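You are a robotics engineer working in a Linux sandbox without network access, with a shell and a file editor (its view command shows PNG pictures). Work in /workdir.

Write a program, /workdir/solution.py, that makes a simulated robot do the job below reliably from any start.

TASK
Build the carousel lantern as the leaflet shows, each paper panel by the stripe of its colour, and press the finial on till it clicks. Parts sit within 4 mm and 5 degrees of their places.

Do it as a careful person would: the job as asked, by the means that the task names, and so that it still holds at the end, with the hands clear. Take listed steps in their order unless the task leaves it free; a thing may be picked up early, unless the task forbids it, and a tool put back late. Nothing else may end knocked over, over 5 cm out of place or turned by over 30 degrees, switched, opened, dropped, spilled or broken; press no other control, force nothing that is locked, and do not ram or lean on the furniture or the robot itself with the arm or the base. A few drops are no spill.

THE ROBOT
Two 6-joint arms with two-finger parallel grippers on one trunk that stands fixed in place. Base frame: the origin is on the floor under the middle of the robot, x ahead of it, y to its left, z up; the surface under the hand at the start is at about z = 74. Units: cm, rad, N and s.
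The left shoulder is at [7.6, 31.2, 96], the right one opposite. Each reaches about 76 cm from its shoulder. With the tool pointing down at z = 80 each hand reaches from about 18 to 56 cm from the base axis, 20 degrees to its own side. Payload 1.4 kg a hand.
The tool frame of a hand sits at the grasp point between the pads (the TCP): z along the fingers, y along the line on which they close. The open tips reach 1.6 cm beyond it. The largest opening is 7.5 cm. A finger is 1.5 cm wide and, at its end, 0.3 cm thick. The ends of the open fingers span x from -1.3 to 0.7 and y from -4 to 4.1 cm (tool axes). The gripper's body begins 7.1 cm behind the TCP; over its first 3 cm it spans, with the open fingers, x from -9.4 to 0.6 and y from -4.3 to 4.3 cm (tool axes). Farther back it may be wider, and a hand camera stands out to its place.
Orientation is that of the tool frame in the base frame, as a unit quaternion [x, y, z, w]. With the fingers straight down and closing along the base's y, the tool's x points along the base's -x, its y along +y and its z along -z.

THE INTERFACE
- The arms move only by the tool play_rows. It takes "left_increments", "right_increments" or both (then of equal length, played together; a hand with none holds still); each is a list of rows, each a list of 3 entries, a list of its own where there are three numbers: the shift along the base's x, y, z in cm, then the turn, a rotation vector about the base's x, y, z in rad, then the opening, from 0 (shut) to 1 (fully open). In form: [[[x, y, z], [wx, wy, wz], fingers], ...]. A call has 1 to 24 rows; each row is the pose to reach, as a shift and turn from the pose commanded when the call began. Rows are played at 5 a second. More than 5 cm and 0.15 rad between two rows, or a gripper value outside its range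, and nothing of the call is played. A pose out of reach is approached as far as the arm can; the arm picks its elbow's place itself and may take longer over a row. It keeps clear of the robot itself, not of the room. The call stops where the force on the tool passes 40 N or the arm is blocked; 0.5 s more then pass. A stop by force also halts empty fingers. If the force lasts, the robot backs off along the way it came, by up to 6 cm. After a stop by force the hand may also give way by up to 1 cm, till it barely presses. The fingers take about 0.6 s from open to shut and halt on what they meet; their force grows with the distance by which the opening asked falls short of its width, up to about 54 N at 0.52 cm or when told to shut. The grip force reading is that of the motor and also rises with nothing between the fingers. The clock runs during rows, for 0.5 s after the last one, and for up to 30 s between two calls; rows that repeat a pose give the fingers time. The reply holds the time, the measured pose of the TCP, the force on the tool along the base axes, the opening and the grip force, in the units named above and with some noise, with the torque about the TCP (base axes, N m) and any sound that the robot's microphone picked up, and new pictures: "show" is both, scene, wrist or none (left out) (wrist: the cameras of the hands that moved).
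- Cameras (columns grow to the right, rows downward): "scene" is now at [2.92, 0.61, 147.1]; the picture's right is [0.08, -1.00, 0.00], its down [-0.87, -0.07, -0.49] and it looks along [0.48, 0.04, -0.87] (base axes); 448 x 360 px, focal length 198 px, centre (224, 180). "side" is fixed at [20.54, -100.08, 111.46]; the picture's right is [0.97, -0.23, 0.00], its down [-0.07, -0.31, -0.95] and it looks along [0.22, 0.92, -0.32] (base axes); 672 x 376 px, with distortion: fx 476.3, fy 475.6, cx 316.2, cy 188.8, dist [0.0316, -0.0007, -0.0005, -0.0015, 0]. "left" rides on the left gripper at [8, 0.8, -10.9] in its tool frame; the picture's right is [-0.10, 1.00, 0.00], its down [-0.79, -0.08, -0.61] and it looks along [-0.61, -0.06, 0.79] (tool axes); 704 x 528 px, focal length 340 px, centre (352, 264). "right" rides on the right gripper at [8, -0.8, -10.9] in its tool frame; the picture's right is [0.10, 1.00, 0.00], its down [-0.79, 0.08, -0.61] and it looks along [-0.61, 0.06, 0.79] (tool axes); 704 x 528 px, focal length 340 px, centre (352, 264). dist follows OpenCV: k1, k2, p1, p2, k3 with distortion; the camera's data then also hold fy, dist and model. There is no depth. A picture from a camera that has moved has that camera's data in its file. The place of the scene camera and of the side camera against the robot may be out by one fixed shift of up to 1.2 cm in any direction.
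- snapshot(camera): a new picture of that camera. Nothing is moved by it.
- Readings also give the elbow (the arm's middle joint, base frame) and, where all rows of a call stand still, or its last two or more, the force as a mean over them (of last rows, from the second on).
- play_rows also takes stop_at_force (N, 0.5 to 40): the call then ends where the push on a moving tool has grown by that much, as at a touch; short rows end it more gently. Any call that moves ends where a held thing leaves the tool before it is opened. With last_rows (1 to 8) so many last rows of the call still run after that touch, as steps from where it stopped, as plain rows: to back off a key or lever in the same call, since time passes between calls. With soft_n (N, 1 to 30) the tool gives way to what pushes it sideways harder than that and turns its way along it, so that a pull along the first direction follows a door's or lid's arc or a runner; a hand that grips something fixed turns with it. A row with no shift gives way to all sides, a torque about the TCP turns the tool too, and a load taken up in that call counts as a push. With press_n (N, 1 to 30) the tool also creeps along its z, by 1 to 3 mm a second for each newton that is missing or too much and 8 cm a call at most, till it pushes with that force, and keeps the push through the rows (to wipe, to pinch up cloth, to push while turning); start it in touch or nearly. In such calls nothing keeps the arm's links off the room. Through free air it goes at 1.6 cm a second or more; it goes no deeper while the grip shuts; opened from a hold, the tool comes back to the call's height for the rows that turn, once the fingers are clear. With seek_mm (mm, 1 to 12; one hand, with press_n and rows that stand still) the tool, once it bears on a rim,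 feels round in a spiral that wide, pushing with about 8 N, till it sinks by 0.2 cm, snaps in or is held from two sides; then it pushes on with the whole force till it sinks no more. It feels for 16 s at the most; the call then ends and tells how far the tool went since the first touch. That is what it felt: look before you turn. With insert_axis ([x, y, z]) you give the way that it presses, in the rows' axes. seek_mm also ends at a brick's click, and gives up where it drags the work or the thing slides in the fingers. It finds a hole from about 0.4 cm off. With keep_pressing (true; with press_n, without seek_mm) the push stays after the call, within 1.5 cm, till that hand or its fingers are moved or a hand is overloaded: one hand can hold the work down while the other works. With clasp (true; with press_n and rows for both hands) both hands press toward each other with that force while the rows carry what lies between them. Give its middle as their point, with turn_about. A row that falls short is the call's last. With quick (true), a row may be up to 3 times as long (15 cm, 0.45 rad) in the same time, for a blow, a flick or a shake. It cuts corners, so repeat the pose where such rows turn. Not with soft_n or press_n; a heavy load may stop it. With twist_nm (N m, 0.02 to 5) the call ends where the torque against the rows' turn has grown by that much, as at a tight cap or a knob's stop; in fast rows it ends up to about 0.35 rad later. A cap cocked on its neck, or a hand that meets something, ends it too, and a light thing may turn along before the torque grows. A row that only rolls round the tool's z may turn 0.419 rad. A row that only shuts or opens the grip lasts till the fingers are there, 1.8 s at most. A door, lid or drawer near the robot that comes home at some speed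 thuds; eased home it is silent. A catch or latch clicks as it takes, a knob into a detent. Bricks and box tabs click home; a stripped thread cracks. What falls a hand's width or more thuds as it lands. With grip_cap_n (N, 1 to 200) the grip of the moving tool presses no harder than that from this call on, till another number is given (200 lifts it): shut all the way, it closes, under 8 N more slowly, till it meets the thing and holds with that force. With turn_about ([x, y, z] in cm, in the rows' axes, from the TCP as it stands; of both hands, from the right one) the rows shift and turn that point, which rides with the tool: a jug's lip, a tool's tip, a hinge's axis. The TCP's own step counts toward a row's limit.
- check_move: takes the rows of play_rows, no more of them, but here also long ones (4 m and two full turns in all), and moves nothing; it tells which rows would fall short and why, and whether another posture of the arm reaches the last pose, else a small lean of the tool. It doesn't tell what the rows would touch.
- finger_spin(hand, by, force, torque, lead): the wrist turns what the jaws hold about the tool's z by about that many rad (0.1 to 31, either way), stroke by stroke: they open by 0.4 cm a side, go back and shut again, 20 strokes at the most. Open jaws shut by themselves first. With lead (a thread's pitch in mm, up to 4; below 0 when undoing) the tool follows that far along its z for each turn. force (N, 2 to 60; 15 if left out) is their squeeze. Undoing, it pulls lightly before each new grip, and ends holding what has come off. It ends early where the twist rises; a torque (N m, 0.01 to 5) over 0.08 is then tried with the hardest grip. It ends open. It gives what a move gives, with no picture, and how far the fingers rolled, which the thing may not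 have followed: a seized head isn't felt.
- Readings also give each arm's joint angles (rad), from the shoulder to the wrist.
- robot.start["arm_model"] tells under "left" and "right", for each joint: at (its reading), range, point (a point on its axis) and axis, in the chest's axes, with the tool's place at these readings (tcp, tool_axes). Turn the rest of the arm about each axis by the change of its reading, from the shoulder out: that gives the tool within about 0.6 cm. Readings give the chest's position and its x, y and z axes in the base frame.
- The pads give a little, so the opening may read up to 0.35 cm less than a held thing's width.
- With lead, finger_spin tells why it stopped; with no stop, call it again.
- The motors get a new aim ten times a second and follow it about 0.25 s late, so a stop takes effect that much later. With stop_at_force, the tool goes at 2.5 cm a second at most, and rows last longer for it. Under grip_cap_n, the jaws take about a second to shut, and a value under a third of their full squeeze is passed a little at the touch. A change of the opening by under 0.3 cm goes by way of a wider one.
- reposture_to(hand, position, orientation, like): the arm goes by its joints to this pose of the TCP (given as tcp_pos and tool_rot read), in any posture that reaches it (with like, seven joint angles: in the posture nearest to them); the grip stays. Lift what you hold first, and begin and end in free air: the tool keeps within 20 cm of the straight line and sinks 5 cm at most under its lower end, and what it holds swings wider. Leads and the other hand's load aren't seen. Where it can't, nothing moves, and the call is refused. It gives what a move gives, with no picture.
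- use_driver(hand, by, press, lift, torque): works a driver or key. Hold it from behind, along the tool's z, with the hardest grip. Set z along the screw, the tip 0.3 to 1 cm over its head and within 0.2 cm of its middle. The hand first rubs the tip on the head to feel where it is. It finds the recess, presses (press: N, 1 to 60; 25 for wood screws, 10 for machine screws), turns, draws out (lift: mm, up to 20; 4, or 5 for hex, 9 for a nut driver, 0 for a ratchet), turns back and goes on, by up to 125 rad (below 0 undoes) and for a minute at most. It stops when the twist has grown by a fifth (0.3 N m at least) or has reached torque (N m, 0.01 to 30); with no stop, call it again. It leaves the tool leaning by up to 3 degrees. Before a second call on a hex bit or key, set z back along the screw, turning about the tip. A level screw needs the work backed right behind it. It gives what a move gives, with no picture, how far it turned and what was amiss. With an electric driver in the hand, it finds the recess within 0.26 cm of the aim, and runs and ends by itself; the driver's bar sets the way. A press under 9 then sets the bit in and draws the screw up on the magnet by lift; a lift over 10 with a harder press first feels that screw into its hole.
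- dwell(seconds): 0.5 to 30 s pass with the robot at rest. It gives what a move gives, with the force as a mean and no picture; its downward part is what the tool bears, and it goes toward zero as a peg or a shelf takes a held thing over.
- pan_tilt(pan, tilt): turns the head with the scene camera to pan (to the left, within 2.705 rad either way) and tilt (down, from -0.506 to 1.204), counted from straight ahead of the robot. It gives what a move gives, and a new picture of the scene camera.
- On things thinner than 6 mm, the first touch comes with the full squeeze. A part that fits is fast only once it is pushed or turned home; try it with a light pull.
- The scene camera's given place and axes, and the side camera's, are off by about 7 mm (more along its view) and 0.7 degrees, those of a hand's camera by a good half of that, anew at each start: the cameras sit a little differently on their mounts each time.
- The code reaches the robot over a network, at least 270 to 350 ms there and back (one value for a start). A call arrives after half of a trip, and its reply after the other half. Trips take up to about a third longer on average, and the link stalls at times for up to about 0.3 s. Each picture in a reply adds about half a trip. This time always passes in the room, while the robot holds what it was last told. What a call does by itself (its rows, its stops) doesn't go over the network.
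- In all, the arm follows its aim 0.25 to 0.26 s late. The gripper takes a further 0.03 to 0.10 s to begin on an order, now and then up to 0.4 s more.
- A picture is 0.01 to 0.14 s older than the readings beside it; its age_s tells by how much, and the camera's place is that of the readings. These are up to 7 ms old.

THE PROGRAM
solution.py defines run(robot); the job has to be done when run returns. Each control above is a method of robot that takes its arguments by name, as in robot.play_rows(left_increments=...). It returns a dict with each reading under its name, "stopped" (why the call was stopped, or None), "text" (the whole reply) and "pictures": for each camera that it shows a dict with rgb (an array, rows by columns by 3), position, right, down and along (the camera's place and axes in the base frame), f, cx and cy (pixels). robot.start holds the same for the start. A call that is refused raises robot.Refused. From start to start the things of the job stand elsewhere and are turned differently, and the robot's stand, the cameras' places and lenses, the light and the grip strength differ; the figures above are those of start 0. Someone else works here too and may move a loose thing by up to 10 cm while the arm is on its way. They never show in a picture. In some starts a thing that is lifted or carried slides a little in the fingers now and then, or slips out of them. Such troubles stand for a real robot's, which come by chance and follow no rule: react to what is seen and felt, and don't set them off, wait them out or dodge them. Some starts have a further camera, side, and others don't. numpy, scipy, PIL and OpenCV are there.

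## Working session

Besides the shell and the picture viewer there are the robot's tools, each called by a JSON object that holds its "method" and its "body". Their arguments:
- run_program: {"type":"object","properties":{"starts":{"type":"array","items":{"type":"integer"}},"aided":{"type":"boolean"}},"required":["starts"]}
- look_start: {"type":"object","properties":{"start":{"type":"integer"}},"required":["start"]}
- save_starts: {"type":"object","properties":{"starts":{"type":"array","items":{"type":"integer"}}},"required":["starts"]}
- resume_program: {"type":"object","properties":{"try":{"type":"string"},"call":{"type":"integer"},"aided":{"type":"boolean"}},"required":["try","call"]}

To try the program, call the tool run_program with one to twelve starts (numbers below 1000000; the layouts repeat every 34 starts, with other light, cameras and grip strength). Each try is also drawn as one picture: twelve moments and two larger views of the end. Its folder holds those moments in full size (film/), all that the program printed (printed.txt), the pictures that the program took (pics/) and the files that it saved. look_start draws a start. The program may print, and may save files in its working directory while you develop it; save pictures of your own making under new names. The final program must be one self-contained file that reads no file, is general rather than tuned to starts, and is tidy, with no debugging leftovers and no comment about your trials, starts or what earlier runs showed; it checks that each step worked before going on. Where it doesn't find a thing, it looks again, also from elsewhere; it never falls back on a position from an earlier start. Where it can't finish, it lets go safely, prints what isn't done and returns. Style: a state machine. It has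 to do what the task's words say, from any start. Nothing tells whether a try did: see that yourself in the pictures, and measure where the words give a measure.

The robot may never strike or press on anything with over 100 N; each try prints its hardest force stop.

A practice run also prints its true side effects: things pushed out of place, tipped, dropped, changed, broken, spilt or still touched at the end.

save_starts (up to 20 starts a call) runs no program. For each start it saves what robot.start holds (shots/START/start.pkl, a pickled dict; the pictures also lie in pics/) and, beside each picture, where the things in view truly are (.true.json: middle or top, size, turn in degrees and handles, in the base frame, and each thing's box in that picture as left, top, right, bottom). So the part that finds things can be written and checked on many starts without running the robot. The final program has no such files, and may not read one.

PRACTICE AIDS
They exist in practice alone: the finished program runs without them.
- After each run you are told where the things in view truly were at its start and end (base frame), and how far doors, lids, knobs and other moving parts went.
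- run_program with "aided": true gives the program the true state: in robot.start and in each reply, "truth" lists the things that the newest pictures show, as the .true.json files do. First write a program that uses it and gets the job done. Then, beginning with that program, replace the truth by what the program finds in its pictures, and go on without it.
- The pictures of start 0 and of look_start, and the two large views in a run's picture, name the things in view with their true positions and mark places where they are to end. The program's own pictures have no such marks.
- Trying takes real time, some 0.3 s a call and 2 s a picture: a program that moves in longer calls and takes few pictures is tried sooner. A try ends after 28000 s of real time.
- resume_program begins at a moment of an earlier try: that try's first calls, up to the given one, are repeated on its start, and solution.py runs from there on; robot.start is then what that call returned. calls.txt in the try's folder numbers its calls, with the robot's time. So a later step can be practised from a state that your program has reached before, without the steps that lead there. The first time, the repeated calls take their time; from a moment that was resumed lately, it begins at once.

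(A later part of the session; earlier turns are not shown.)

```bash
cd /workdir && cat src/skills.py
```

```text
# ---------------------------------------------------------------- what the hands can do

ON_PART = np.array([0.2, 0.1, 0.15, 0.03, 0.05, 0.04])      # how well the open fingers are set, in the tool's axes
SQUEEZE = (0.06, 0.12, 0.06, 0.02, 0.02, 0.02)              # how a part shifts when the fingers shut on it
SETTLING = (0.08, 0.08, 0.15, 0.015, 0.015, 0.015)          # how a part shifts when it is let go
CLEAR = 0.6             # the height over a rim at which a part is lined up
GLANCE = 9.0            # this far from its goal a hand looks whether all is still as it was
MOVED = 0.8             # a thing that is off by more has been moved
VAGUE = 0.035           # a part whose tips are less sure than this is viewed from another side
LEAN, LEAN_BACK = 0.1, 0.26


class Trouble(Exception):
    """A step did not work out."""


class Changed(Trouble):
    """Things are not as they were when the step was planned."""


class Hands:
    """Moving, looking, taking and putting."""

    def __init__(self, kit):
        self.kit, self.rig, self.world = kit, kit.rig, kit.world

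    # ---- moving

    @staticmethod
    def path(arm, q):
        room = Room.now(arm)
        way = room.route(arm.joints, q) if room.gap(q) > -0.1 else None
        log('  path', arm.hand, way and len(way), 'gap', room.gap(q), 'from', room.gap(arm.joints))  #D
        return way and room.paced(way)

    def follow(self, arm, path, rest=1):
        if not arm.follow(path, rest):
            raise Trouble("the %s arm was stopped on its way" % arm.hand)
        self.check_grip(arm)

    def go(self, arm, q, is_wary=False):
        """Takes the arm to a posture by a free way; the other arm makes room if it has to."""
        path = self.path(arm, q)
        if path is None and self.rig.other(arm).held is None:
            self.rest(self.rig.other(arm))
            path = self.path(arm, q)
        if path is None:
            raise Trouble("the %s arm finds no way" % arm.hand)
        goal = arm.tool_at(q)
        far = max([0] + [k + 1 for k, point in enumerate(path) if distance(arm.tool_at(point), goal) > GLANCE])
        if is_wary and far > 2:
            self.follow(arm, path[:far])
            self.keep_watch(arm, *self.kit.loose_near(goal[:3, 3]))
            path = path[far:]
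        self.follow(arm, path, 2)

    def rest(self, arm, aside=False):
        """Takes an arm up and out of the way: beside the trunk, or even out of the head's sight."""
        side = SIDE[arm.hand]
        tool = pose((13, 53 * side, 101), down(1.2 * side, 0.2)) if aside else pose((24, 38 * side, 108), down(0.0, 0.5))
        path = self.path(arm, arm.joints_for(tool)) if distance(tool, arm.tool) > 2.0 else None
        if path is not None:
            self.follow(arm, path)

    def make_room(self, arm, *tools):
        """Sends the other arm away if it is near any of these poses."""
        partner = self.rig.other(arm)
        joints = [q for q in map(arm.joints_for, tools) if q is not None]
        if partner.held is None and any(balls_gap(arm.balls(q), partner.balls()) < 3.0 for q in joints):
            self.rest(partner)

    @staticmethod
    def withdraw(arm, opening=None):
        arm.glide([Room(arm, opening).way_out(arm.tool)], 0.9)

    def spread(self, arm, width):
        """Sets the opening of an empty hand, where there is room for that."""
        if abs(width - arm.grip) > 0.3:
            if width > arm.grip and Room(arm, width).gap(arm.joints) < 0.4:
                self.withdraw(arm, width)
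            arm.fingers(width)

    def carry(self, arm, poses, step, free=False):
        """Takes the held part along straight lines through these poses."""
        if not arm.glide([T @ inv(arm.held.local) for T in poses], step, free):
            raise Trouble("the %s cannot be moved on" % arm.held.name)
        self.check_grip(arm)

    # ---- looking

    def look(self, arm, *things):
        """Measures things with the arm's camera; tells for each whether it is there, or None if it is out of sight."""
        picture = self.rig.look(arm)
        return {thing: self.kit.spot(picture, thing) for thing in things}

    def keep_watch(self, arm, *things):
        """The same, while a plan relies on the loose things staying where they are."""
        before = {thing: thing.pose() for thing in things if thing in self.kit.loose()}
        found = self.look(arm, *things)
        for thing, T in before.items():
            if np.abs(thing.all_balls(thing.pose()) - thing.all_balls(T)).max() > MOVED:
                raise Changed("the %s has moved" % thing.name)
        return found

    def watch(self, arm, points, reach, wish, tools):
        """Sets the free hand's camera on the held part, out of the way of these poses of the hand that holds it."""
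        watcher = self.rig.other(arm)
        joints = [q for q in map(arm.joints_for, tools) if q is not None]
        busy = np.vstack([arm.balls(q) for q in joints + [arm.joints]]) + [0, 0, 0, 1.2]
        self.spread(watcher, OPEN)
        q = best_view(watcher, points, reach, wish, [arm.held], busy)
        path = None if q is None else self.path(watcher, q)
        if path is None:
            log('NO WATCH')  #D
            self.make_room(arm, *tools)
            return []
        self.follow(watcher, path, 2)
        return [watcher]

    def watch_tips(self, arm, goal):
        """The same, to see the part go into its place, across the direction in which that is least sure."""
        part = arm.held
        tool, tips = goal @ inv(part.local), apply(goal, part.tips) + part.entry * UP
        points = np.vstack([around(tip + height * UP, 0.8) for tip in tips for height in (0.2, 2.0)])
        tools = [tool, backed_off(tool, 7.0), shifted(tool, (part.entry + HOVER) * UP)]
        return self.watch(arm, points, 18.0 + np.linalg.norm(tips[0] - tips.mean(0)), across(part.vagueness()[1]), tools)

    def view_flank(self, arm):
        """Measures the held part from the side, which the hand's own camera cannot do."""
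        part, ahead = arm.held, arm.tool[:3, 1]
        points = apply(part.pose(), part.balls[::1 + len(part.balls) // 12, :3])
        for watcher in self.watch(arm, points, 24.0, lambda *way: 7.0 * (1.0 - (ray_of(*way) @ ahead) ** 2), []):
            self.look(watcher, part)
        self.look(arm, part)

    # ---- taking

    def check_grip(self, arm):
        part = arm.held
        if part is not None and arm.opening < 0.5 * part.width:
            arm.held = None
            part.forget()
            raise Trouble("the %s has slipped out of the fingers" % part.name)

    def reach_round(self, arm, part, hold):
        """Sets the open fingers round a part that stands, lies or is held by the other hand."""
        opening, planned = part.width + part.spare, part.pose() @ hold
        things = [part.parent, part] if isinstance(part.parent, Body) else [part]
        is_passed = isinstance(part.parent, Arm)
        before = Room(arm, opening, partner=None if is_passed else NOBODY).way_out(planned)
        self.make_room(arm, planned, before)
        self.spread(arm, opening)
        self.go(arm, arm.joints_for(before), not is_passed)
        found = self.look(arm, *things)
        if not any(found.values()) or (found[part] is False and not part.is_stowed):
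            things[-1 if not part.is_stowed else 0].is_missed = not is_passed
            raise Trouble("the %s is not seen where it was" % part.name)
        tool = part.pose() @ hold
        if distance(tool, planned) > 1.5 or angle(tool, planned) > 0.15:
            raise Changed("the %s has moved" % part.name)
        if not arm.glide([backed_off(tool, distance(before, planned) - 1.0), tool], 0.8):
            raise Trouble("the hand does not get to the " + part.name)
        self.keep_watch(arm, *things)
        arm.settle(HERE, part.pose() @ hold, ON_PART, tries=4)
        log('set', show(inv(part.pose() @ hold) @ arm.tool))  #D
        if not arm.is_at(HERE, part.pose() @ hold, 3.2 * ON_PART):
            raise Trouble("the fingers do not get round the " + part.name)

    def grip(self, arm, part, hold):
        part.bad_holds.append(part.pose() @ hold)
        try:
            self.reach_round(arm, part, hold)
        except Changed:
            part.bad_holds.pop()
            raise
        arm.fingers(0.0, part.force)
        log('grip', part.name, arm.opening, arm.reply[arm.hand + '_grasp_force'])  #D
        if not max(0.5 * part.width, part.width - 0.45) < arm.opening < part.width + 0.3:
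            raise Trouble("the fingers have missed the " + part.name)
        part.bad_holds.pop()

    def take(self, arm, part, hold):
        """Grips a part and lifts it free, or takes it over from the other hand."""
        self.grip(arm, part, hold)
        giver, lift = self.rig.other(arm), part.rise()
        is_passed = giver.held is part
        if is_passed:
            giver.fingers(part.width + part.spare)
            giver.held = None
        else:
            part.home = part.pose()
        self.world.attach(part, arm)
        arm.held, part.is_stowed = part, False
        self.world.loosen(part, SQUEEZE, arm.tool)
        self.look(arm, part)
        if is_passed:
            self.withdraw(giver)
        else:
            self.carry(arm, [shifted(part.pose(), lift * UP)], 0.5)
        self.world.loosen(part, SLIDE, arm.tool)
        self.world.loosen(part, SQUEEZE, arm.tool)
        part.come_square(arm)
        self.look(arm, part)
        log('held', show(inv(hold) @ inv(part.local)))  #D

    def pass_on(self, giver, new_hold, meeting):
        part = giver.held
        self.make_room(giver, meeting @ inv(part.local))
        self.go(giver, giver.joints_for(meeting @ inv(part.local)))
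        self.world.loosen(part, SLIDE, giver.tool)
        self.view_flank(giver)
        self.take(self.rig.other(giver), part, new_hold)

    def drag(self, carrier, goal):
        """Slides the rack or the base over the table, by something that sits in it."""
        cost, *way = best_handle(carrier, goal)
        if cost == math.inf:
            raise Trouble("there is nothing to slide the %s by" % carrier.name)
        arm, handle, hold = way
        self.make_room(arm, goal @ handle.local @ hold)
        self.grip(arm, handle, hold)
        hold, lead = inv(carrier.pose()) @ arm.tool, np.zeros(3)
        for _ in range(3):
            start = carrier.pose()
            has_gone = arm.glide([shifted(goal @ hold, lead)], 0.4, free=False)
            turn = rot_z(yaw_of(arm.tool @ inv(hold)))
            carrier.local = pose([*(arm.tool[:3, 3] - turn @ hold[:3, 3])[:2], start[2, 3]], turn)
            self.world.covariance[carrier.slots, carrier.slots] += carrier.on_the_level(0.4, 0.04, carrier.wobble)
            self.look(arm, carrier)
            carrier.slid = carrier.pose() @ inv(start) @ carrier.slid
            lead += goal[:3, 3] - carrier.pose()[:3, 3]
            log('dragged', carrier.name, show(inv(goal) @ carrier.pose()), np.array(arm.reply[arm.hand + '_contact_force']))  #D
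            if not has_gone or distance(carrier.pose(), goal) < 0.6 or np.linalg.norm(lead) > 3.0:
                break
        arm.relax()
        arm.fingers(handle.width + handle.spare)
        self.withdraw(arm)
        self.world.covariance[carrier.slots, carrier.slots] += carrier.on_the_level(0.2, 0.02, carrier.wobble)
        if not self.look(arm, carrier)[carrier]:
            carrier.is_missed = True

    # ---- putting

    def measure(self, arms, goal):
        """Looks at the held part and its place; gives the place as it is now known."""
        part = arms[0].held
        for arm in reversed(arms):
            self.keep_watch(arm, *part.bearers(), part)
        self.check_grip(arms[0])
        return part.nearest_place(goal)

    def bring(self, arm, goal, slack):
        """Brings the held part over its place; gives the arms that see it, and the place."""
        part, hold = arm.held, inv(arm.held.local)
        low, high = (shifted(goal, height * UP) @ hold for height in part.heights(slack))
        self.make_room(arm, low, high)
        self.go(arm, arm.joints_for(high), True)
        self.world.loosen(part, SLIDE, arm.tool)
        goal = self.measure([arm], goal)
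        arms = [arm] + self.watch_tips(arm, goal)
        goal = self.measure(arms, goal)
        if distance(hold, inv(part.local)) > 0.6 or angle(hold, inv(part.local)) > 0.08:
            raise Changed("the %s has slid in the fingers" % part.name)
        return arms, goal

    def line_up(self, arms, goal, lead):
        """Sets the part's mouth on the arc that leads down to the rim of its place."""
        arm, part = arms[0], arms[0].held
        above = pose(part.entry * UP) @ lead
        self.carry(arm, [shifted(goal @ above, -CLEAR * arm.fall(part.local @ part.mouth))], 0.5, True)
        for k in range(3):
            goal = self.measure(arms, goal)
            log('  vague', 10 * part.vagueness()[0])  #D
            if k == 0 and part.vagueness()[0] > VAGUE:
                arms[1:] = self.watch_tips(arm, goal)
                goal = self.measure(arms, goal)
                log('  vague again', 10 * part.vagueness()[0])  #D
            target = part.local @ part.mouth, goal @ above @ part.mouth, part.aim, CLEAR
            log('  lined', 10 * (arm.miss(*target)[0] * part.aim)[:3], np.degrees((arm.miss(*target)[0] * part.aim)[3:]))  #D
            if arm.is_at(*target):
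                break
            arm.settle(*target)
        return goal

    def lower_in(self, arms, goal, way, offset):
        """Lowers the part on to its place's rim and on, straight or with a small search; the soft arm gives way."""
        arm, part = arms[0], arms[0].held
        goal = self.line_up(arms, goal, pose(offset))
        point, side = part.local @ part.mouth, goal[:3, 0]
        touch = arm.fall(point) * ((part.pose() @ part.mouth)[2, 3] - (goal @ part.mouth)[2, 3] - part.entry + 0.3)
        if way == "stir":
            spiral = [(0.1 + 0.02 * k) * rot_z(2.4 * k) @ side - (0.1 + 0.05 * k) * UP for k in range(10)]
            arm.feel(point, [touch, touch, *(touch + spiral), touch - UP], 0.6)
        elif way == "rock":
            swings = [0.25 * (-1) ** k * side - 0.17 * (k + 1) * UP for k in range(3)]
            arm.feel(point, [touch, touch, *(touch + swings), touch - 0.8 * UP], 0.25)
        else:
            arm.feel(point, [touch, touch - 0.6 * UP])
        return self.measure(arms, goal)

    def lean_in(self, arms, goal):
        """Dips one corner of a square tenon into its hole, then draws it into the hole's corner."""
        arm, part = arms[0], arms[0].held
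        toward = unit(np.sign(goal[:3, :3].T @ (shoulder(arm.hand) - goal[:3, 3])) * [1.0, 1.0, 0.0])
        corner = part.mouth @ pose(0.85 * toward)

        def leaning(lean, back):
            return pose(-back * toward) @ corner @ pose(turn=rot(lean * np.cross(UP, toward))) @ inv(corner)

        goal = self.line_up(arms, goal, leaning(LEAN, LEAN_BACK))
        steps = ((0.5, LEAN, LEAN_BACK), (0.6, LEAN, -0.2), (1.1, 0.5 * LEAN, -0.1))
        self.carry(arm, [goal @ pose((part.entry - depth) * UP) @ leaning(*how) for depth, *how in steps], 0.15)
        return self.measure(arms, goal)

    def can_lean(self, arm, goal):
        """Whether the arm has room to lean the held part a little toward itself."""
        part = arm.held
        axis = np.cross(UP, unit((shoulder(arm.hand) - goal[:3, 3]) * [1.0, 1.0, 0.0]))
        tool = pose(goal[:3, 3] + part.entry * UP, rot(LEAN * axis) @ goal[:3, :3]) @ inv(part.local)
        return effort(Room(arm), tool, shifted(tool, -UP), shifted(tool, UP)) < math.inf

    def lift_out(self, arm, goal, clearance):
        """Lifts the held part straight up until its tips are this far over the rim."""
        part = arm.held
        lowest = (apply(part.pose(), part.tips) - apply(goal, part.tips))[:, 2].min()
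        if lowest < part.entry + clearance - 0.3:
            self.carry(arm, [shifted(part.pose(), (part.entry + clearance - lowest) * UP)], 0.4)

    def let_go(self, arm, parent):
        part = arm.held
        arm.relax()
        arm.fingers(part.width + part.spare / 2)
        self.world.attach(part, parent)
        arm.held = None
        self.world.loosen(part, SETTLING)
        self.withdraw(arm)

    def set_down(self, arm):
        """Lays the held part on a free spot of the table or, failing that, back where it was taken."""
        part, hold = arm.held, inv(arm.held.local)
        others, points = self.kit.beside(part), self.kit.grid(6.0)
        points = points[np.argsort(np.linalg.norm(points - arm.tool[:3, 3], axis=1))[:40]]
        spots = [T for T in self.kit.resting_poses(part, part.rests[-1][::4], points)
                 if others.gap(moved_balls(shifted(T, UP), part.balls)) > 0.7]
        homes = [part.home] if isinstance(part, Panel) else []      # lying flat, a panel gives the fingers no hold
        cost, *goal = Placing(part, homes).direct(arm, hold, 0.1)
        if cost == math.inf:
            cost, *goal = Placing(part, spots).direct(arm, hold, 0.1)
        goal = goal[0] if cost < math.inf else part.home
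        above = shifted(goal, (part.lift + 1.0) * UP)
        self.make_room(arm, goal @ hold, above @ hold)
        self.go(arm, arm.joints_for(above @ hold), True)
        arm.settle(part.local, above, part.aim)
        arm.glide([goal @ hold], 0.4, free=False)
        self.let_go(arm, None)
        part.is_missed = True

    def put_down_here(self, arm):
        """Lowers the held part straight on to whatever is under it."""
        room = Room.now(arm)
        free = itertools.takewhile(lambda T: room.gap_at(T) > -0.1, (shifted(arm.tool, -0.5 * k * UP) for k in range(80)))
        arm.glide([arm.tool, *free][-1:], 0.6, free=False)
        self.let_go(arm, None)

    def come_clear(self, arm):
        """Gets a hand out of whatever it was doing."""
        part = arm.held
        if part is not None:
            self.check_grip(arm)
            for goal in part.places():
                if np.hypot(*(part.pose() - goal)[:2, 3]) < 3.0 and tilt_of(part.pose()) < 0.4:
                    self.lift_out(arm, goal, HOVER)
        elif arm.grip == 0.0:
            arm.relax()
            arm.fingers(arm.opening + 2.0)
            self.withdraw(arm)
        elif Room(arm).gap(arm.joints) < SAFE - 0.3:
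            self.withdraw(arm)


# ---------------------------------------------------------------- looking for things

HEAD_POSES = ((0.0, 1.05), (0.4, 0.95), (-0.4, 0.95))
BASE_VIEWS = ((34, -45, 40), (27, -85, 45), (27, -10, 35))      # distance, azimuth of the left camera, slant


class Search:
    """The looking round with the head and with the hands' cameras."""

    def __init__(self, hands):
        self.hands, self.kit, self.rig = hands, hands.kit, hands.rig

    def from_above(self, pan, tilt):
        for arm in self.rig.arms:
            self.hands.rest(arm, aside=True)
        self.rig.call("pan_tilt", pan=pan, tilt=tilt)
        return self.rig.look_from_above()

    def view(self, arm, points, reach, wish, thing):
        """Takes a picture of some points from well above the table, and measures the thing and all that is loose."""
        self.hands.spread(arm, OPEN)
        q = best_view(arm, points, reach, wish, [thing], lowest=TABLE_Z + 10)
        path = None if q is None else self.hands.path(arm, q)
        if path is None:
            return None, None
        self.hands.follow(arm, path, 2)
        picture = self.rig.look(arm)
        loose = self.kit.loose()
        found = {other: self.kit.spot(picture, other) for other in loose + [thing] * (thing not in loose)}
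        return picture, found[thing]

    def close_look(self, thing, point, wish):
        """The same, by whichever hand is nearer."""
        size = float(np.clip(np.abs(thing.balls[:, :2]).max(), 1.8, 9.0))
        for arm in sorted(self.rig.arms, key=lambda arm: -SIDE[arm.hand] * point[1]):
            if arm.held is None:
                self.hands.make_room(arm, pose(point + 12 * UP, down(0.0, 0.5)))
                picture, found = self.view(arm, around(point, size), 20.0 + 1.3 * size, wish, thing)
                if picture is not None:
                    return picture, found
        return None, None

    def overview(self):
        """Finds the big things with the head; true once the base and the rack are known."""
        kit = self.kit
        for pan, tilt in HEAD_POSES:
            picture = self.from_above(pan, tilt)
            for thing in (kit.base, kit.rack, kit.leaflet, kit.table, kit.tray, kit.frame):
                if not thing.is_known():
                    kit.discover(picture, thing)
            if all(thing.is_known() for thing in (kit.base, kit.rack, kit.table)):
                break
        return all(thing.is_known() or self.find(thing) for thing in (kit.base, kit.rack))

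    def calibrate(self):
        """Each hand sees the base from three sides, which tells how far off its arm and its camera are."""
        base = self.kit.base
        for arm in self.rig.arms:
            for reach, azimuth, slant in BASE_VIEWS:
                wish = liking(azimuth * SIDE[arm.hand] * DEGREE, slant * DEGREE)
                self.view(arm, around(base.pose()[:3, 3], 8.0), reach, wish, base)
            self.hands.rest(arm)

    def read_rack(self):
        """Measures the rack and tells the panels in it apart."""
        rack = self.kit.rack
        for azimuth in (-0.3, 0.4, -0.9):
            picture, found = self.close_look(rack, rack.pose()[:3, 3] + 3 * UP, liking(azimuth, 40 * DEGREE))
            if found:
                self.kit.sort_panels(picture)
                return True
        return False

    def leads(self, thing, chances):
        """Where to look for a thing: where it was, where the head sees colours like its own, and where it may hide."""
        if thing.is_known() or thing.last_seen is not None:
            yield thing.middle() if thing.is_known() else thing.last_seen
        picture = self.from_above(*HEAD_POSES[0])
        chances.rule_out(picture, 0.15)
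        if self.kit.discover(picture, thing):
            yield thing.middle()
        for k, T in itertools.zip_longest(range(14), self.kit.guesses(picture, thing)[:4]):
            if T is not None and chances.is_open(thing.middle(T)):
                yield thing.middle(T)
            yield from [chances.best_spot()] * (k > 0)

    def bear_out(self, thing):
        """Views a thing from other sides until its pose is sure; false if it is not borne out."""
        rays = [] if thing.hint is None else [thing.hint[1]]
        for slant in (30, 50, 35, 45, 25, 40):
            if not thing.is_sure():
                picture, found = self.close_look(thing, thing.middle(), unlike(rays, slant * DEGREE))
                if found is False:
                    return False
                rays += [] if picture is None else [unit(thing.middle() - picture.camera.pose()[:3, 3])]
        return thing.hint is None

    def find(self, thing):
        """Follows the leads until the thing is found."""
        chances = Chances(self.kit, thing)
        for point in self.leads(thing, chances):
            log('find', thing.name, np.array(point))  #D
            picture, found = self.close_look(thing, point, unlike([]))
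            if found and self.bear_out(thing):
                thing.is_missed = False
                return True
            if (found is not None or thing.hint) and thing.is_known() and isinstance(thing, Part):
                thing.forget()
            chances.note_try(point)
            if picture is not None:
                chances.rule_out(picture, 0.1 ** picture.overlooks(chances.points))
        return False


class Chances:
    """How likely a thing that is not found is to be at each free spot of the table."""

    def __init__(self, kit, thing):
        self.thing, self.points = thing, kit.free_spots(thing, 3.0)
        middle, radius = (kit.usual_place(thing), 34.0) if thing.last_seen is None else (thing.last_seen, 14.0)
        reach = cdist(self.points, [shoulder(hand) for hand in HANDS]).min(1)
        self.weights = 1.0 / (1.0 + (cdist(self.points, [middle])[:, 0] / radius) ** 6 + (reach / 74.0) ** 40)
        self.tried = []

    def rule_out(self, picture, factors):
        corners = np.vstack([around(point, 1.2) for point in self.points])
        seen = picture.frames(corners) & ~picture.hidden(corners, self.thing)
        self.weights *= np.where(seen.reshape(-1, 5).mean(1) > 0.7, factors, 1.0)

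    def note_try(self, point):
        self.tried.append(point)
        self.weights[np.linalg.norm(self.points - point, axis=1) < 5.0] *= 0.3

    def is_open(self, point):
        return all(np.linalg.norm(point - other) > 4.0 for other in self.tried)

    def best_spot(self):
        return self.points[(self.weights ** 0.5 * (np.exp(-np.square(cdist(self.points, self.points) / 9.0)) @ self.weights)).argmax()]
```

```bash
cd /workdir && cat src/job.py src/choice.py
```

```text
# ---------------------------------------------------------------- the job, as a state machine

State = enum.Enum("State", "SURVEY CHOOSE FIND MAKE_WAY TAKE PASS_ON BRING FIT SEAT CLICK RELEASE CHECK "
                           "DRAW_NEAR TIDY INSPECT RECOVER SET_DOWN GIVE_UP PARK DONE")
PATIENCE = 7.0      # the setbacks allowed for one part
TRIES = 6           # the tries at a hole before the part is lifted and viewed anew


class Job:
    """Each state is a method that does one step, checks it, and gives the next state."""

    def __init__(self, robot):
        self.rig = Rig(robot)
        self.kit = Kit(self.rig)
        self.hands = Hands(self.kit)
        self.search = Search(self.hands)
        self.part, self.sought, self.plan = None, None, None
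        self.arms, self.goal, self.slack, self.tries = [], None, 0.0, 0
        self.is_surveyed, self.searched = False, set()
        self.setbacks = collections.Counter()
        self.trouble = None

    def run(self):
        state = State.SURVEY
        while state is not State.DONE:
            log('==', state.name, self.part and self.part.name, 'cpu', _time.process_time())  #D
            try:
                state = getattr(self, state.name.lower())()
            except Exception as trouble:
                log('TROUBLE', repr(trouble) if isinstance(trouble, Trouble) else _tb.format_exc())  #D
                state = self.after_trouble(state, trouble)
        self.report()

    def after_trouble(self, state, trouble):
        if state in (State.GIVE_UP, State.PARK):
            return State.PARK if state is State.GIVE_UP else State.DONE
        self.trouble = trouble
        self.setbacks[self.part] += 0.4 if isinstance(trouble, Changed) else 1.0
        return State.RECOVER if self.setbacks[self.part] < PATIENCE else State.GIVE_UP

    def holder(self):
        return next((arm for arm in self.rig.arms if arm.held is not None), None)

    def has_clicked(self):
        return self.part is self.kit.finial and self.rig.has_clicked

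    def report(self):
        left = [part.name for part in self.kit.to_do()]
        if left:
            print("Not done: %s (%s)." % (", ".join(left), self.trouble))
        else:
            print("The lantern is built and the finial has clicked.")
        if self.rack_is_off():
            print("Not done: the rack is not back in its place.")

    def rack_is_off(self):
        rack = self.kit.rack
        return rack.is_known() and distance(rack.slid @ rack.pose(), rack.pose()) > 2.5

    # ---- getting ready

    def survey(self):
        if not self.search.overview():
            raise Trouble("the base or the rack is not found")
        self.search.calibrate()
        if not self.search.read_rack():
            self.search.find(self.kit.rack)
            raise Trouble("the rack is not seen clearly")
        self.is_surveyed = True
        return State.CHOOSE

    def choose(self):
        """Picks the next part, the hand for it and the grip."""
        kit = self.kit
        parts = kit.next_parts()
        if not parts:
            return State.TIDY
        if self.part not in parts:
            self.part = parts[0]
        missing = [thing for thing in (kit.base, kit.rack) if thing.is_missed]
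        missing += [thing for thing in kit.loose() if isinstance(thing, Part) and thing not in self.searched
                    and (not thing.is_known() or thing.hint or (thing in parts and not thing.is_sure()))]
        missing += [part for part in parts if not part.is_known() or part.hint or part.is_missed]
        if missing:
            self.sought = missing[0]
            return State.FIND
        parts = sorted(parts, key=lambda part: (part is not self.part or not self.setbacks[part], part.pose()[0, 3]))
        for part in parts:
            cost, *plan = Placing(part, part.next_places()).best_pick()
            log('pick', part.name, cost, plan and plan[0].hand)  #D
            if cost < math.inf:
                self.part, self.plan = part, plan
                return State.TAKE
        self.part = parts[0]
        return State.MAKE_WAY

    def find(self):
        self.searched.add(self.sought)
        if not self.search.find(self.sought) and (self.sought in self.kit.next_parts() or self.sought.is_missed):
            self.setbacks[self.part] += 2.0
            raise Trouble("the %s is not found" % self.sought.name)
        return State.CHOOSE

    def make_way(self):
        """No hand can do the part as things stand: the rack or the base is slid a little."""
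        kit, part = self.kit, self.part
        if Placing(part, part.next_places()).least_cost() == math.inf:
            carrier, goal = kit.base, best_slide(kit.base, lambda: hardest_placing(kit), 5.0)
        else:
            carrier, goal = kit.rack, best_slide(kit.rack, lambda: Placing(part, part.next_places()).best_pick()[0], 8.0)
        if goal is None:
            part.is_missed = True
            raise Trouble("no hand can bring the %s to its place" % part.name)
        self.setbacks[part] += 0.4
        self.hands.drag(carrier, goal)
        return State.CHOOSE if self.setbacks[part] < PATIENCE else State.GIVE_UP

    def draw_near(self):
        """With the spindle as a handle, draws the base to where all the rest can be placed."""
        goal = best_slide(self.kit.base, lambda: hardest_placing(self.kit), 5.0)
        if goal is not None:
            self.hands.drag(self.kit.base, goal)
        return State.CHOOSE

    # ---- one part

    def take(self):
        arm, hold = self.plan
        self.hands.take(arm, self.part, hold)
        return State.BRING

    def bring(self):
        arm, part = self.holder(), self.part
        placing, hold = Placing(part, part.next_places()), inv(part.local)
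        for self.slack in (0.0, 0.05, 0.5, 1.0):
            cost, goal = placing.direct(arm, hold, self.slack)
            if cost < math.inf:
                break
        way = placing.best_way([(0.0, arm, hold)], (cost,))
        log('way', cost, way[0], len(way), 'slack', self.slack)  #D
        if len(way) > 1:
            self.plan = way[3:]
            return State.PASS_ON
        if cost == math.inf:
            return State.SET_DOWN
        self.arms, self.goal = self.hands.bring(arm, goal, self.slack)
        self.tries, self.rig.has_clicked = 0, False
        return State.FIT

    def pass_on(self):
        self.setbacks[self.part] += 0.3
        self.hands.pass_on(self.holder(), *self.plan)
        return State.BRING if self.setbacks[self.part] < PATIENCE else State.GIVE_UP

    def fit(self):
        """One try at getting the part's tips into their place."""
        arm, part = self.arms[0], self.part
        way = part.ways_in[self.tries % len(part.ways_in)]
        if way == "lean" and self.hands.can_lean(arm, self.goal):
            self.goal = self.hands.lean_in(self.arms, self.goal)
        else:
            offset = 0.1 * (self.tries > 1) * rot_z(RANDOM.uniform(0.0, 2 * math.pi))[0]
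            self.goal = self.hands.lower_in(self.arms, self.goal, "stir" if way == "lean" else way, offset)
        log('>> FIT', way, part.name, show(inv(self.goal @ pose(part.entry * UP) @ part.mouth) @ part.pose() @ part.mouth), np.array(part.over(self.goal)))  #D
        if part.is_in(self.goal) or self.has_clicked():
            return State.SEAT
        self.tries += 1
        if self.tries == TRIES:
            raise Trouble("the %s does not go into its place" % part.name)
        self.hands.lift_out(arm, self.goal, 1.2 - 0.3 * self.slack)
        self.kit.world.loosen(part, SLIDE, arm.tool)
        return State.FIT

    def seat(self):
        """Lowers the part to the bottom of its place, a few centimetres at a time."""
        arm, part = self.arms[0], self.part
        low = part.heights(self.slack)[0]
        height = part.over(self.goal)[1] - low
        aim = height - 3.2 if height > 4.0 else -0.2
        self.hands.carry(arm, [shifted(self.goal, (low + aim) * UP)], 0.5 if height > 4.0 else 0.3)
        self.goal = self.hands.measure(self.arms, self.goal)
        if part is self.kit.finial:
            return State.CLICK
        if aim < 0.0 and part.over(self.goal)[1] > low + 0.25:
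            arm.press(part.local, 3.0)
            self.goal = self.hands.measure(self.arms, self.goal)
        aside, now = part.over(self.goal)
        log('>> SEAT', part.name, show(inv(self.goal) @ part.pose()), aside, now, np.array(arm.reply[arm.hand + '_contact_force']))  #D
        if aside > 0.6 or now - low > (height - 1.0 if aim > 0.0 else 0.45):
            raise Trouble("the %s sticks on its way down" % part.name)
        return State.SEAT if aim > 0.0 else State.RELEASE

    def click(self):
        for force in (4.0, 8.0, 12.0, 17.0):
            if not self.has_clicked():
                self.arms[0].press(self.part.local, force)
        if not self.has_clicked():
            raise Trouble("the finial does not click")
        return State.RELEASE

    def release(self):
        self.hands.let_go(self.arms[0], self.kit.base)
        return State.CHECK

    def check(self):
        """Sees whether the part stays in its place with the hand away."""
        part = self.part
        found = [self.hands.look(arm, *part.bearers(), part)[part] for arm in self.arms]
        for azimuth in (-0.7, 0.7):
            if not (any(found) and part.is_right()):
                found.append(self.search.close_look(part, part.middle(), liking(azimuth, 40 * DEGREE))[1])
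        log('>> CHECK', part.name, found, show(inv(part.nearest_place(part.pose())) @ part.pose()))  #D
        if not self.has_clicked() and not (any(found) and part.is_right()):
            part.is_missed = not any(found)
            raise Trouble("the %s does not sit right" % part.name)
        self.kit.fix(part)
        return State.DRAW_NEAR if part is self.kit.spindle else State.CHOOSE

    # ---- the end

    def tidy(self):
        """Slides the rack back, if it was drawn far."""
        rack, self.part = self.kit.rack, None
        if not self.rack_is_off():
            return State.INSPECT
        if not self.search.find(rack):
            raise Trouble("the rack is not found")
        goals = [between(rack.pose(), inv(rack.slid) @ rack.pose(), share) for share in (1.0, 0.85, 0.7, 0.55)]
        goal = next((T for T in goals if can_slide(rack, T) and best_handle(rack, T)[0] < math.inf), None)
        if goal is None:
            return State.INSPECT
        self.setbacks[None] += 1.0
        self.hands.drag(rack, goal)
        return State.TIDY if self.setbacks[None] < PATIENCE else State.INSPECT

    def inspect(self):
        """A last look at the whole lantern, from both sides."""
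        kit = self.kit
        parts = [part for part in kit.panels + [kit.frame, kit.finial] if part.is_placed]
        for arm in self.rig.arms:
            wish = liking(-0.8 * SIDE[arm.hand], 60 * DEGREE)
            picture, _ = self.search.view(arm, around(kit.base.pose()[:3, 3] + 10 * UP, 8.0), 34.0, wish, kit.base)
            for part in parts if picture is not None else ():
                picture.locate(part)
            self.hands.rest(arm)
        for part in parts:
            log('>> END', part.name, show(inv(part.nearest_place(part.pose())) @ part.pose()))  #D
            if not part.is_right():
                part.is_placed, self.trouble = False, "it has shifted since it was placed"
        return State.PARK

    def recover(self):
        if self.has_clicked():
            self.kit.fix(self.part)
            return State.CHOOSE if self.holder() is None else State.RELEASE
        for arm in self.rig.arms:
            self.hands.come_clear(arm)
        if not self.is_surveyed:
            return State.SURVEY
        return State.CHOOSE if self.holder() is None else State.BRING

    def set_down(self):
        """The part is of no use in this grip: it is laid down, to be taken anew."""
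        self.setbacks[self.part] += 1.0
        self.hands.set_down(self.holder())
        return State.CHOOSE if self.setbacks[self.part] < PATIENCE else State.GIVE_UP

    def give_up(self):
        """Lets go of all, as gently as can be."""
        hands = self.hands
        if self.has_clicked() and self.holder() is not None:
            hands.let_go(self.holder(), self.kit.base)
        for arm, step in itertools.product(self.rig.arms, (hands.come_clear, hands.set_down, hands.put_down_here)):
            if arm.held is not None or step == hands.come_clear:
                with contextlib.suppress(Trouble):
                    step(arm)
        if self.is_surveyed and self.part is not None and self.part not in (self.kit.spindle, self.kit.frame): log('SKIP', self.part.name); [s.remove(self.part) for s in self.kit.steps if self.part in s and s.__class__ is list]; self.part = None; return State.CHOOSE  #D
        return State.PARK

    def park(self):
        for arm in self.rig.arms:
            self.hands.rest(arm)
        return State.DONE


def run(robot):
    robot = instrument(robot)  #D
    Job(robot).run()


# ---------------------------------------------------------------- choosing hands and grips

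NOBODY = np.zeros((0, 4))
PASSING = 7.0      # the cost of passing a part from hand to hand
MEETING = np.array([36.0, 0.0, 102.0])
SLIPS = [pose(UP + sign * np.array(shift), rot_y(sign * turn)) @ pose(-UP)      # how a hold may turn out
         for shift, turn in (((0.5, 0, 0), 0.0), ((0, 0, 0.4), 0.0), ((0, 0, 0), 0.08)) for sign in (-1, 1)]


def effort(room, *tools, lenient=False):
    """A cost for having the tool at all these poses; infinite where it cannot be."""
    joints = [room.arm.joints_for(T) for T in tools]
    cost = max(strain(room.arm, q, 0.025 if lenient else 0.055) for q in joints)
    for q in joints if cost < math.inf else ():
        gap = room.gap(q)
        if gap < (-0.15 if lenient else 0.05):
            return math.inf
        cost += 1.5 * max(0.0, 0.8 - gap)
    return cost


def picks(part):
    """The ways in which the part can be taken, the best first: cost, arm, hold and grip.

    A hold is the tool's pose in the part's frame.
    """
    found = []
    for arm in part.kit.rig.arms:
        room = Room(arm, part.width + part.spare, ignore=[part], partner=NOBODY)
        for grip, turn in itertools.product(part.grips, part.turns):
            tool = part.pose() @ turn @ grip.pose
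            if arm.margin(arm.joints_for(tool)) > 0.0:
                cost = effort(room, tool, backed_off(tool), shifted(tool, part.rise() * UP))
                cost += sum(4.0 for bad in part.bad_holds if distance(bad, tool) < 2.0 and angle(bad, tool) < 0.35)
                if cost < math.inf:
                    found.append((cost + grip.cost, arm, turn @ grip.pose, grip))
    return sorted(found, key=lambda option: option[0])


class Placing:
    """The ways in which the hands can get a part to one of some places."""

    def __init__(self, part, places):
        self.part, self.places, self.rig = part, places, part.kit.rig
        self.rooms = {arm: Room(arm, part.width + part.spare / 2, ignore=[part], partner=NOBODY) for arm in self.rig.arms}
        self.hands = {arm: arm.hand_balls(part.width + part.spare) for arm in self.rig.arms}
        self.by_grip = {}
        self.holder = part.parent if isinstance(part.parent, Arm) else None

    def price(self, arm, tool, slack):
        low, high = (shifted(tool, height * UP) for height in self.part.heights(slack))
        return effort(self.rooms[arm], low, backed_off(low, 2.5), high, lenient=slack > 0.0)

    def direct(self, arm, hold, slack=0.0):
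        """The least cost of placing the part with this hold, and the part's pose then."""
        goals = [place @ turn for place in self.places for turn in self.part.turns]
        return cheapest([(self.price(arm, goal @ hold, slack), goal) for goal in goals])

    def cost(self, arm, grip):
        """The same for a grip that is yet to be taken; it is dearer if a small slip would spoil it."""
        if (arm, grip) not in self.by_grip:
            hold = self.part.squared(grip.pose)
            cost, goal = self.direct(arm, hold)
            spoilt = [self.price(arm, goal @ hold @ slip, 1.0) == math.inf for slip in SLIPS if cost < math.inf]
            self.by_grip[arm, grip] = cost + 2.5 * sum(spoilt)
        return self.by_grip[arm, grip]

    def least_cost(self, enough=2.5):
        """The cost of placing the part in the best grip for that, or in one that is good enough."""
        least = math.inf
        for grip, arm in itertools.product(sorted(self.part.grips, key=lambda grip: grip.cost), self.rig.arms):
            if least > enough:
                least = min(least, self.cost(arm, grip))
        return least

    def passing(self, starts, limit=math.inf):
        """The best way on from one of these (cost, arm, hold) by the other hand.

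        Gives the cost, that arm and hold, the other hand's hold and the part's pose when it is passed.
        """
        part, best, tried = self.part, (limit,), 0
        if min((start[0] for start in starts), default=math.inf) + PASSING >= limit:
            return (math.inf,)
        pairs = [(cost + PASSING + grip.cost + self.cost(self.rig.other(arm), grip), arm, hold, turn @ grip.pose)
                 for cost, arm, hold in starts for grip in part.grips for turn in part.turns[::1 + part.sides // 12]]
        for cost, arm, hold, new_hold in sorted(pairs, key=lambda pair: pair[0])[:4000]:
            if cost + 1.0 >= best[0] or tried > 40:
                break
            if self.has_room(arm, hold, new_hold):
                price, *meeting = self.meeting(arm, hold, new_hold)
                best, tried = cheapest([best, (cost + price, arm, hold, new_hold, *meeting)]), tried + 1
        return best if len(best) > 1 else (math.inf,)

    def passing_twice(self, starts):
        """The same, where the part has to come back to the first hand in a new hold."""
        new_holds = [turn @ grip.pose for grip in self.part.grips for turn in self.part.turns[::1 + self.part.sides // 6]]
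        for cost, arm, hold in starts[:8] if self.least_cost() < math.inf else ():
            middles = [(cost + PASSING, self.rig.other(arm), new) for new in new_holds if self.has_room(arm, hold, new)]
            for _ in range(3 + 12 // len(starts)):
                best = self.passing(middles)
                if best[0] == math.inf:
                    break
                price, *meeting = self.meeting(arm, hold, best[2])
                if price < math.inf:
                    return best[0] + price, arm, hold, best[2], *meeting
                middles = [middle for middle in middles if middle[2] is not best[2]]
        return (math.inf,)

    def has_room(self, giver, hold, new_hold):
        """Whether both hands can have hold of the part at once, and each can back off; a planned hold needs more room."""
        need = 1.15 if giver is self.holder else 1.5
        return all(balls_gap(moved_balls(backed_off(hold, one), self.hands[giver]),
                             moved_balls(backed_off(new_hold, two), self.hands[self.rig.other(giver)])) > need
                   for one, two in ((0.0, 0.0), (0.0, BACK_OFF), (BACK_OFF, 0.0)))

    def meeting(self, giver, hold, new_hold):
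        """The best pose of the part for the other hand to take it in: cost and pose."""
        taker, part = self.rig.other(giver), self.part
        easy = [down(-0.9 * SIDE[arm.hand], 0.8) @ T[:3, :3].T for arm, T in ((giver, hold), (taker, new_hold))]
        mean = Rotation.from_matrix(easy).mean().as_matrix()
        options = []
        for scatter in RANDOM.normal(size=(300, 6)).clip(-2, 2) * [4.0, 4.0, 3.0, 0.5, 0.5, 0.5]:
            T = pose(MEETING + scatter[:3], rot(scatter[3:]) @ mean) @ pose(-(hold[:3, 3] + new_hold[:3, 3]) / 2)
            cost = strain(giver, giver.joints_for(T @ hold)) + 0.6 * tilt_of(T)
            if cost < math.inf:
                options.append((cost + strain(taker, taker.joints_for(T @ new_hold)), T))
        for cost, T in sorted(options, key=lambda option: option[0])[:25]:
            for arm, mine, theirs in ((giver, hold, new_hold), (taker, new_hold, hold)):
                if cost < math.inf:
                    waiting = self.rig.other(arm)
                    partner = waiting.balls(waiting.joints_for(T @ theirs), waiting.hand_balls(part.width))
                    room = Room(arm, part.width + part.spare, ignore=[part], partner=partner)
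                    cost += effort(room, T @ mine, backed_off(T @ mine))
            if cost < math.inf and self.rooms[giver].solids.gap(moved_balls(T, part.balls)) > 2.0:
                return cost, T
        return (math.inf,)

    def best_way(self, starts, direct):
        best = cheapest([direct, self.passing(starts, direct[0])])
        return best if best[0] < math.inf else self.passing_twice(starts)

    def best_pick(self):
        """The best way to begin: cost, arm and hold."""
        starts = picks(self.part)
        direct = cheapest([(cost + self.cost(arm, grip), arm, hold) for cost, arm, hold, grip in starts])
        return self.best_way([start[:3] for start in starts[:60]], direct)[:3]


# ---------------------------------------------------------------- choosing how to slide the rack or the base

SLIDES = sorted(((x, y, 0.0) for x in np.arange(-12.0, 3.0, 2.0) for y in np.arange(-10.0, 11.0, 2.5) if x or y),
                key=np.linalg.norm)


def can_slide(carrier, goal):
    """Whether the carrier gets to this pose over the table without running into anything."""
    kit = carrier.kit
    others, table = kit.beside(carrier), Solids([(b.shape, b.pose()) for b in (kit.table, kit.trunk) if b.is_known()])
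    least = min(others.gap(carrier.all_balls(carrier.pose())) - 0.05, 1.0)
    for share in np.linspace(0.0, 1.0, int(distance(carrier.pose(), goal)) + 2)[1:]:
        balls = carrier.all_balls(between(carrier.pose(), goal, share))
        if others.gap(balls) < least or table.gap(balls + [0, 0, 1.5, 0]) < 1.0:
            return False
    return bool(kit.on_the_table(balls[:, :3]).mean() > 0.9)


def best_handle(carrier, goal):
    """The best way to drag the carrier to this pose by something that sits in it: cost, arm, handle and hold."""
    options = []
    for handle in (member for member, _ in carrier.family() if member.is_snug and member.parent is carrier):
        for cost, arm, hold, _ in picks(handle)[:40]:
            for share in (0.5, 1.0, 1.15):
                with supposing(carrier, between(carrier.pose(), goal, share)):
                    room, tool = Room(arm, handle.width + handle.spare, ignore=[handle], partner=NOBODY), handle.pose() @ hold
                    cost += effort(room, tool, backed_off(tool)) / 3
            options.append((cost + 0.5 * (tool[2, 3] - TABLE_Z), arm, handle, hold))
    return cheapest(options)


def best_slide(carrier, hardship, enough):
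    """Where to slide the carrier so that the hardship (a cost) is least; None if it is best left where it is."""
    options = [(hardship(), None)]
    for shift in SLIDES if options[0][0] > enough else ():
        price, goal = 1.0 + 0.5 * np.linalg.norm(shift), shifted(carrier.pose(), shift)
        if price + enough / 2 > cheapest(options)[0]:
            break
        if can_slide(carrier, goal):
            with supposing(carrier, goal):
                cost = price + hardship()
            log('  slide', carrier.name, np.array(shift), cost)  #D
            if cost < cheapest(options)[0] and best_handle(carrier, goal)[0] < math.inf:
                options.append((cost, goal))
    return cheapest(options)[1]


def hardest_placing(kit):
    """The cost of the hardest of all placings that are yet to come."""
    worst = 0.0
    with contextlib.ExitStack() as built:
        for part in kit.to_do():
            place = part.next_places()[0]
            if worst < math.inf:
                worst = max(worst, Placing(part, [place]).least_cost())
            built.enter_context(supposing(part, place, True))
    return worst
```

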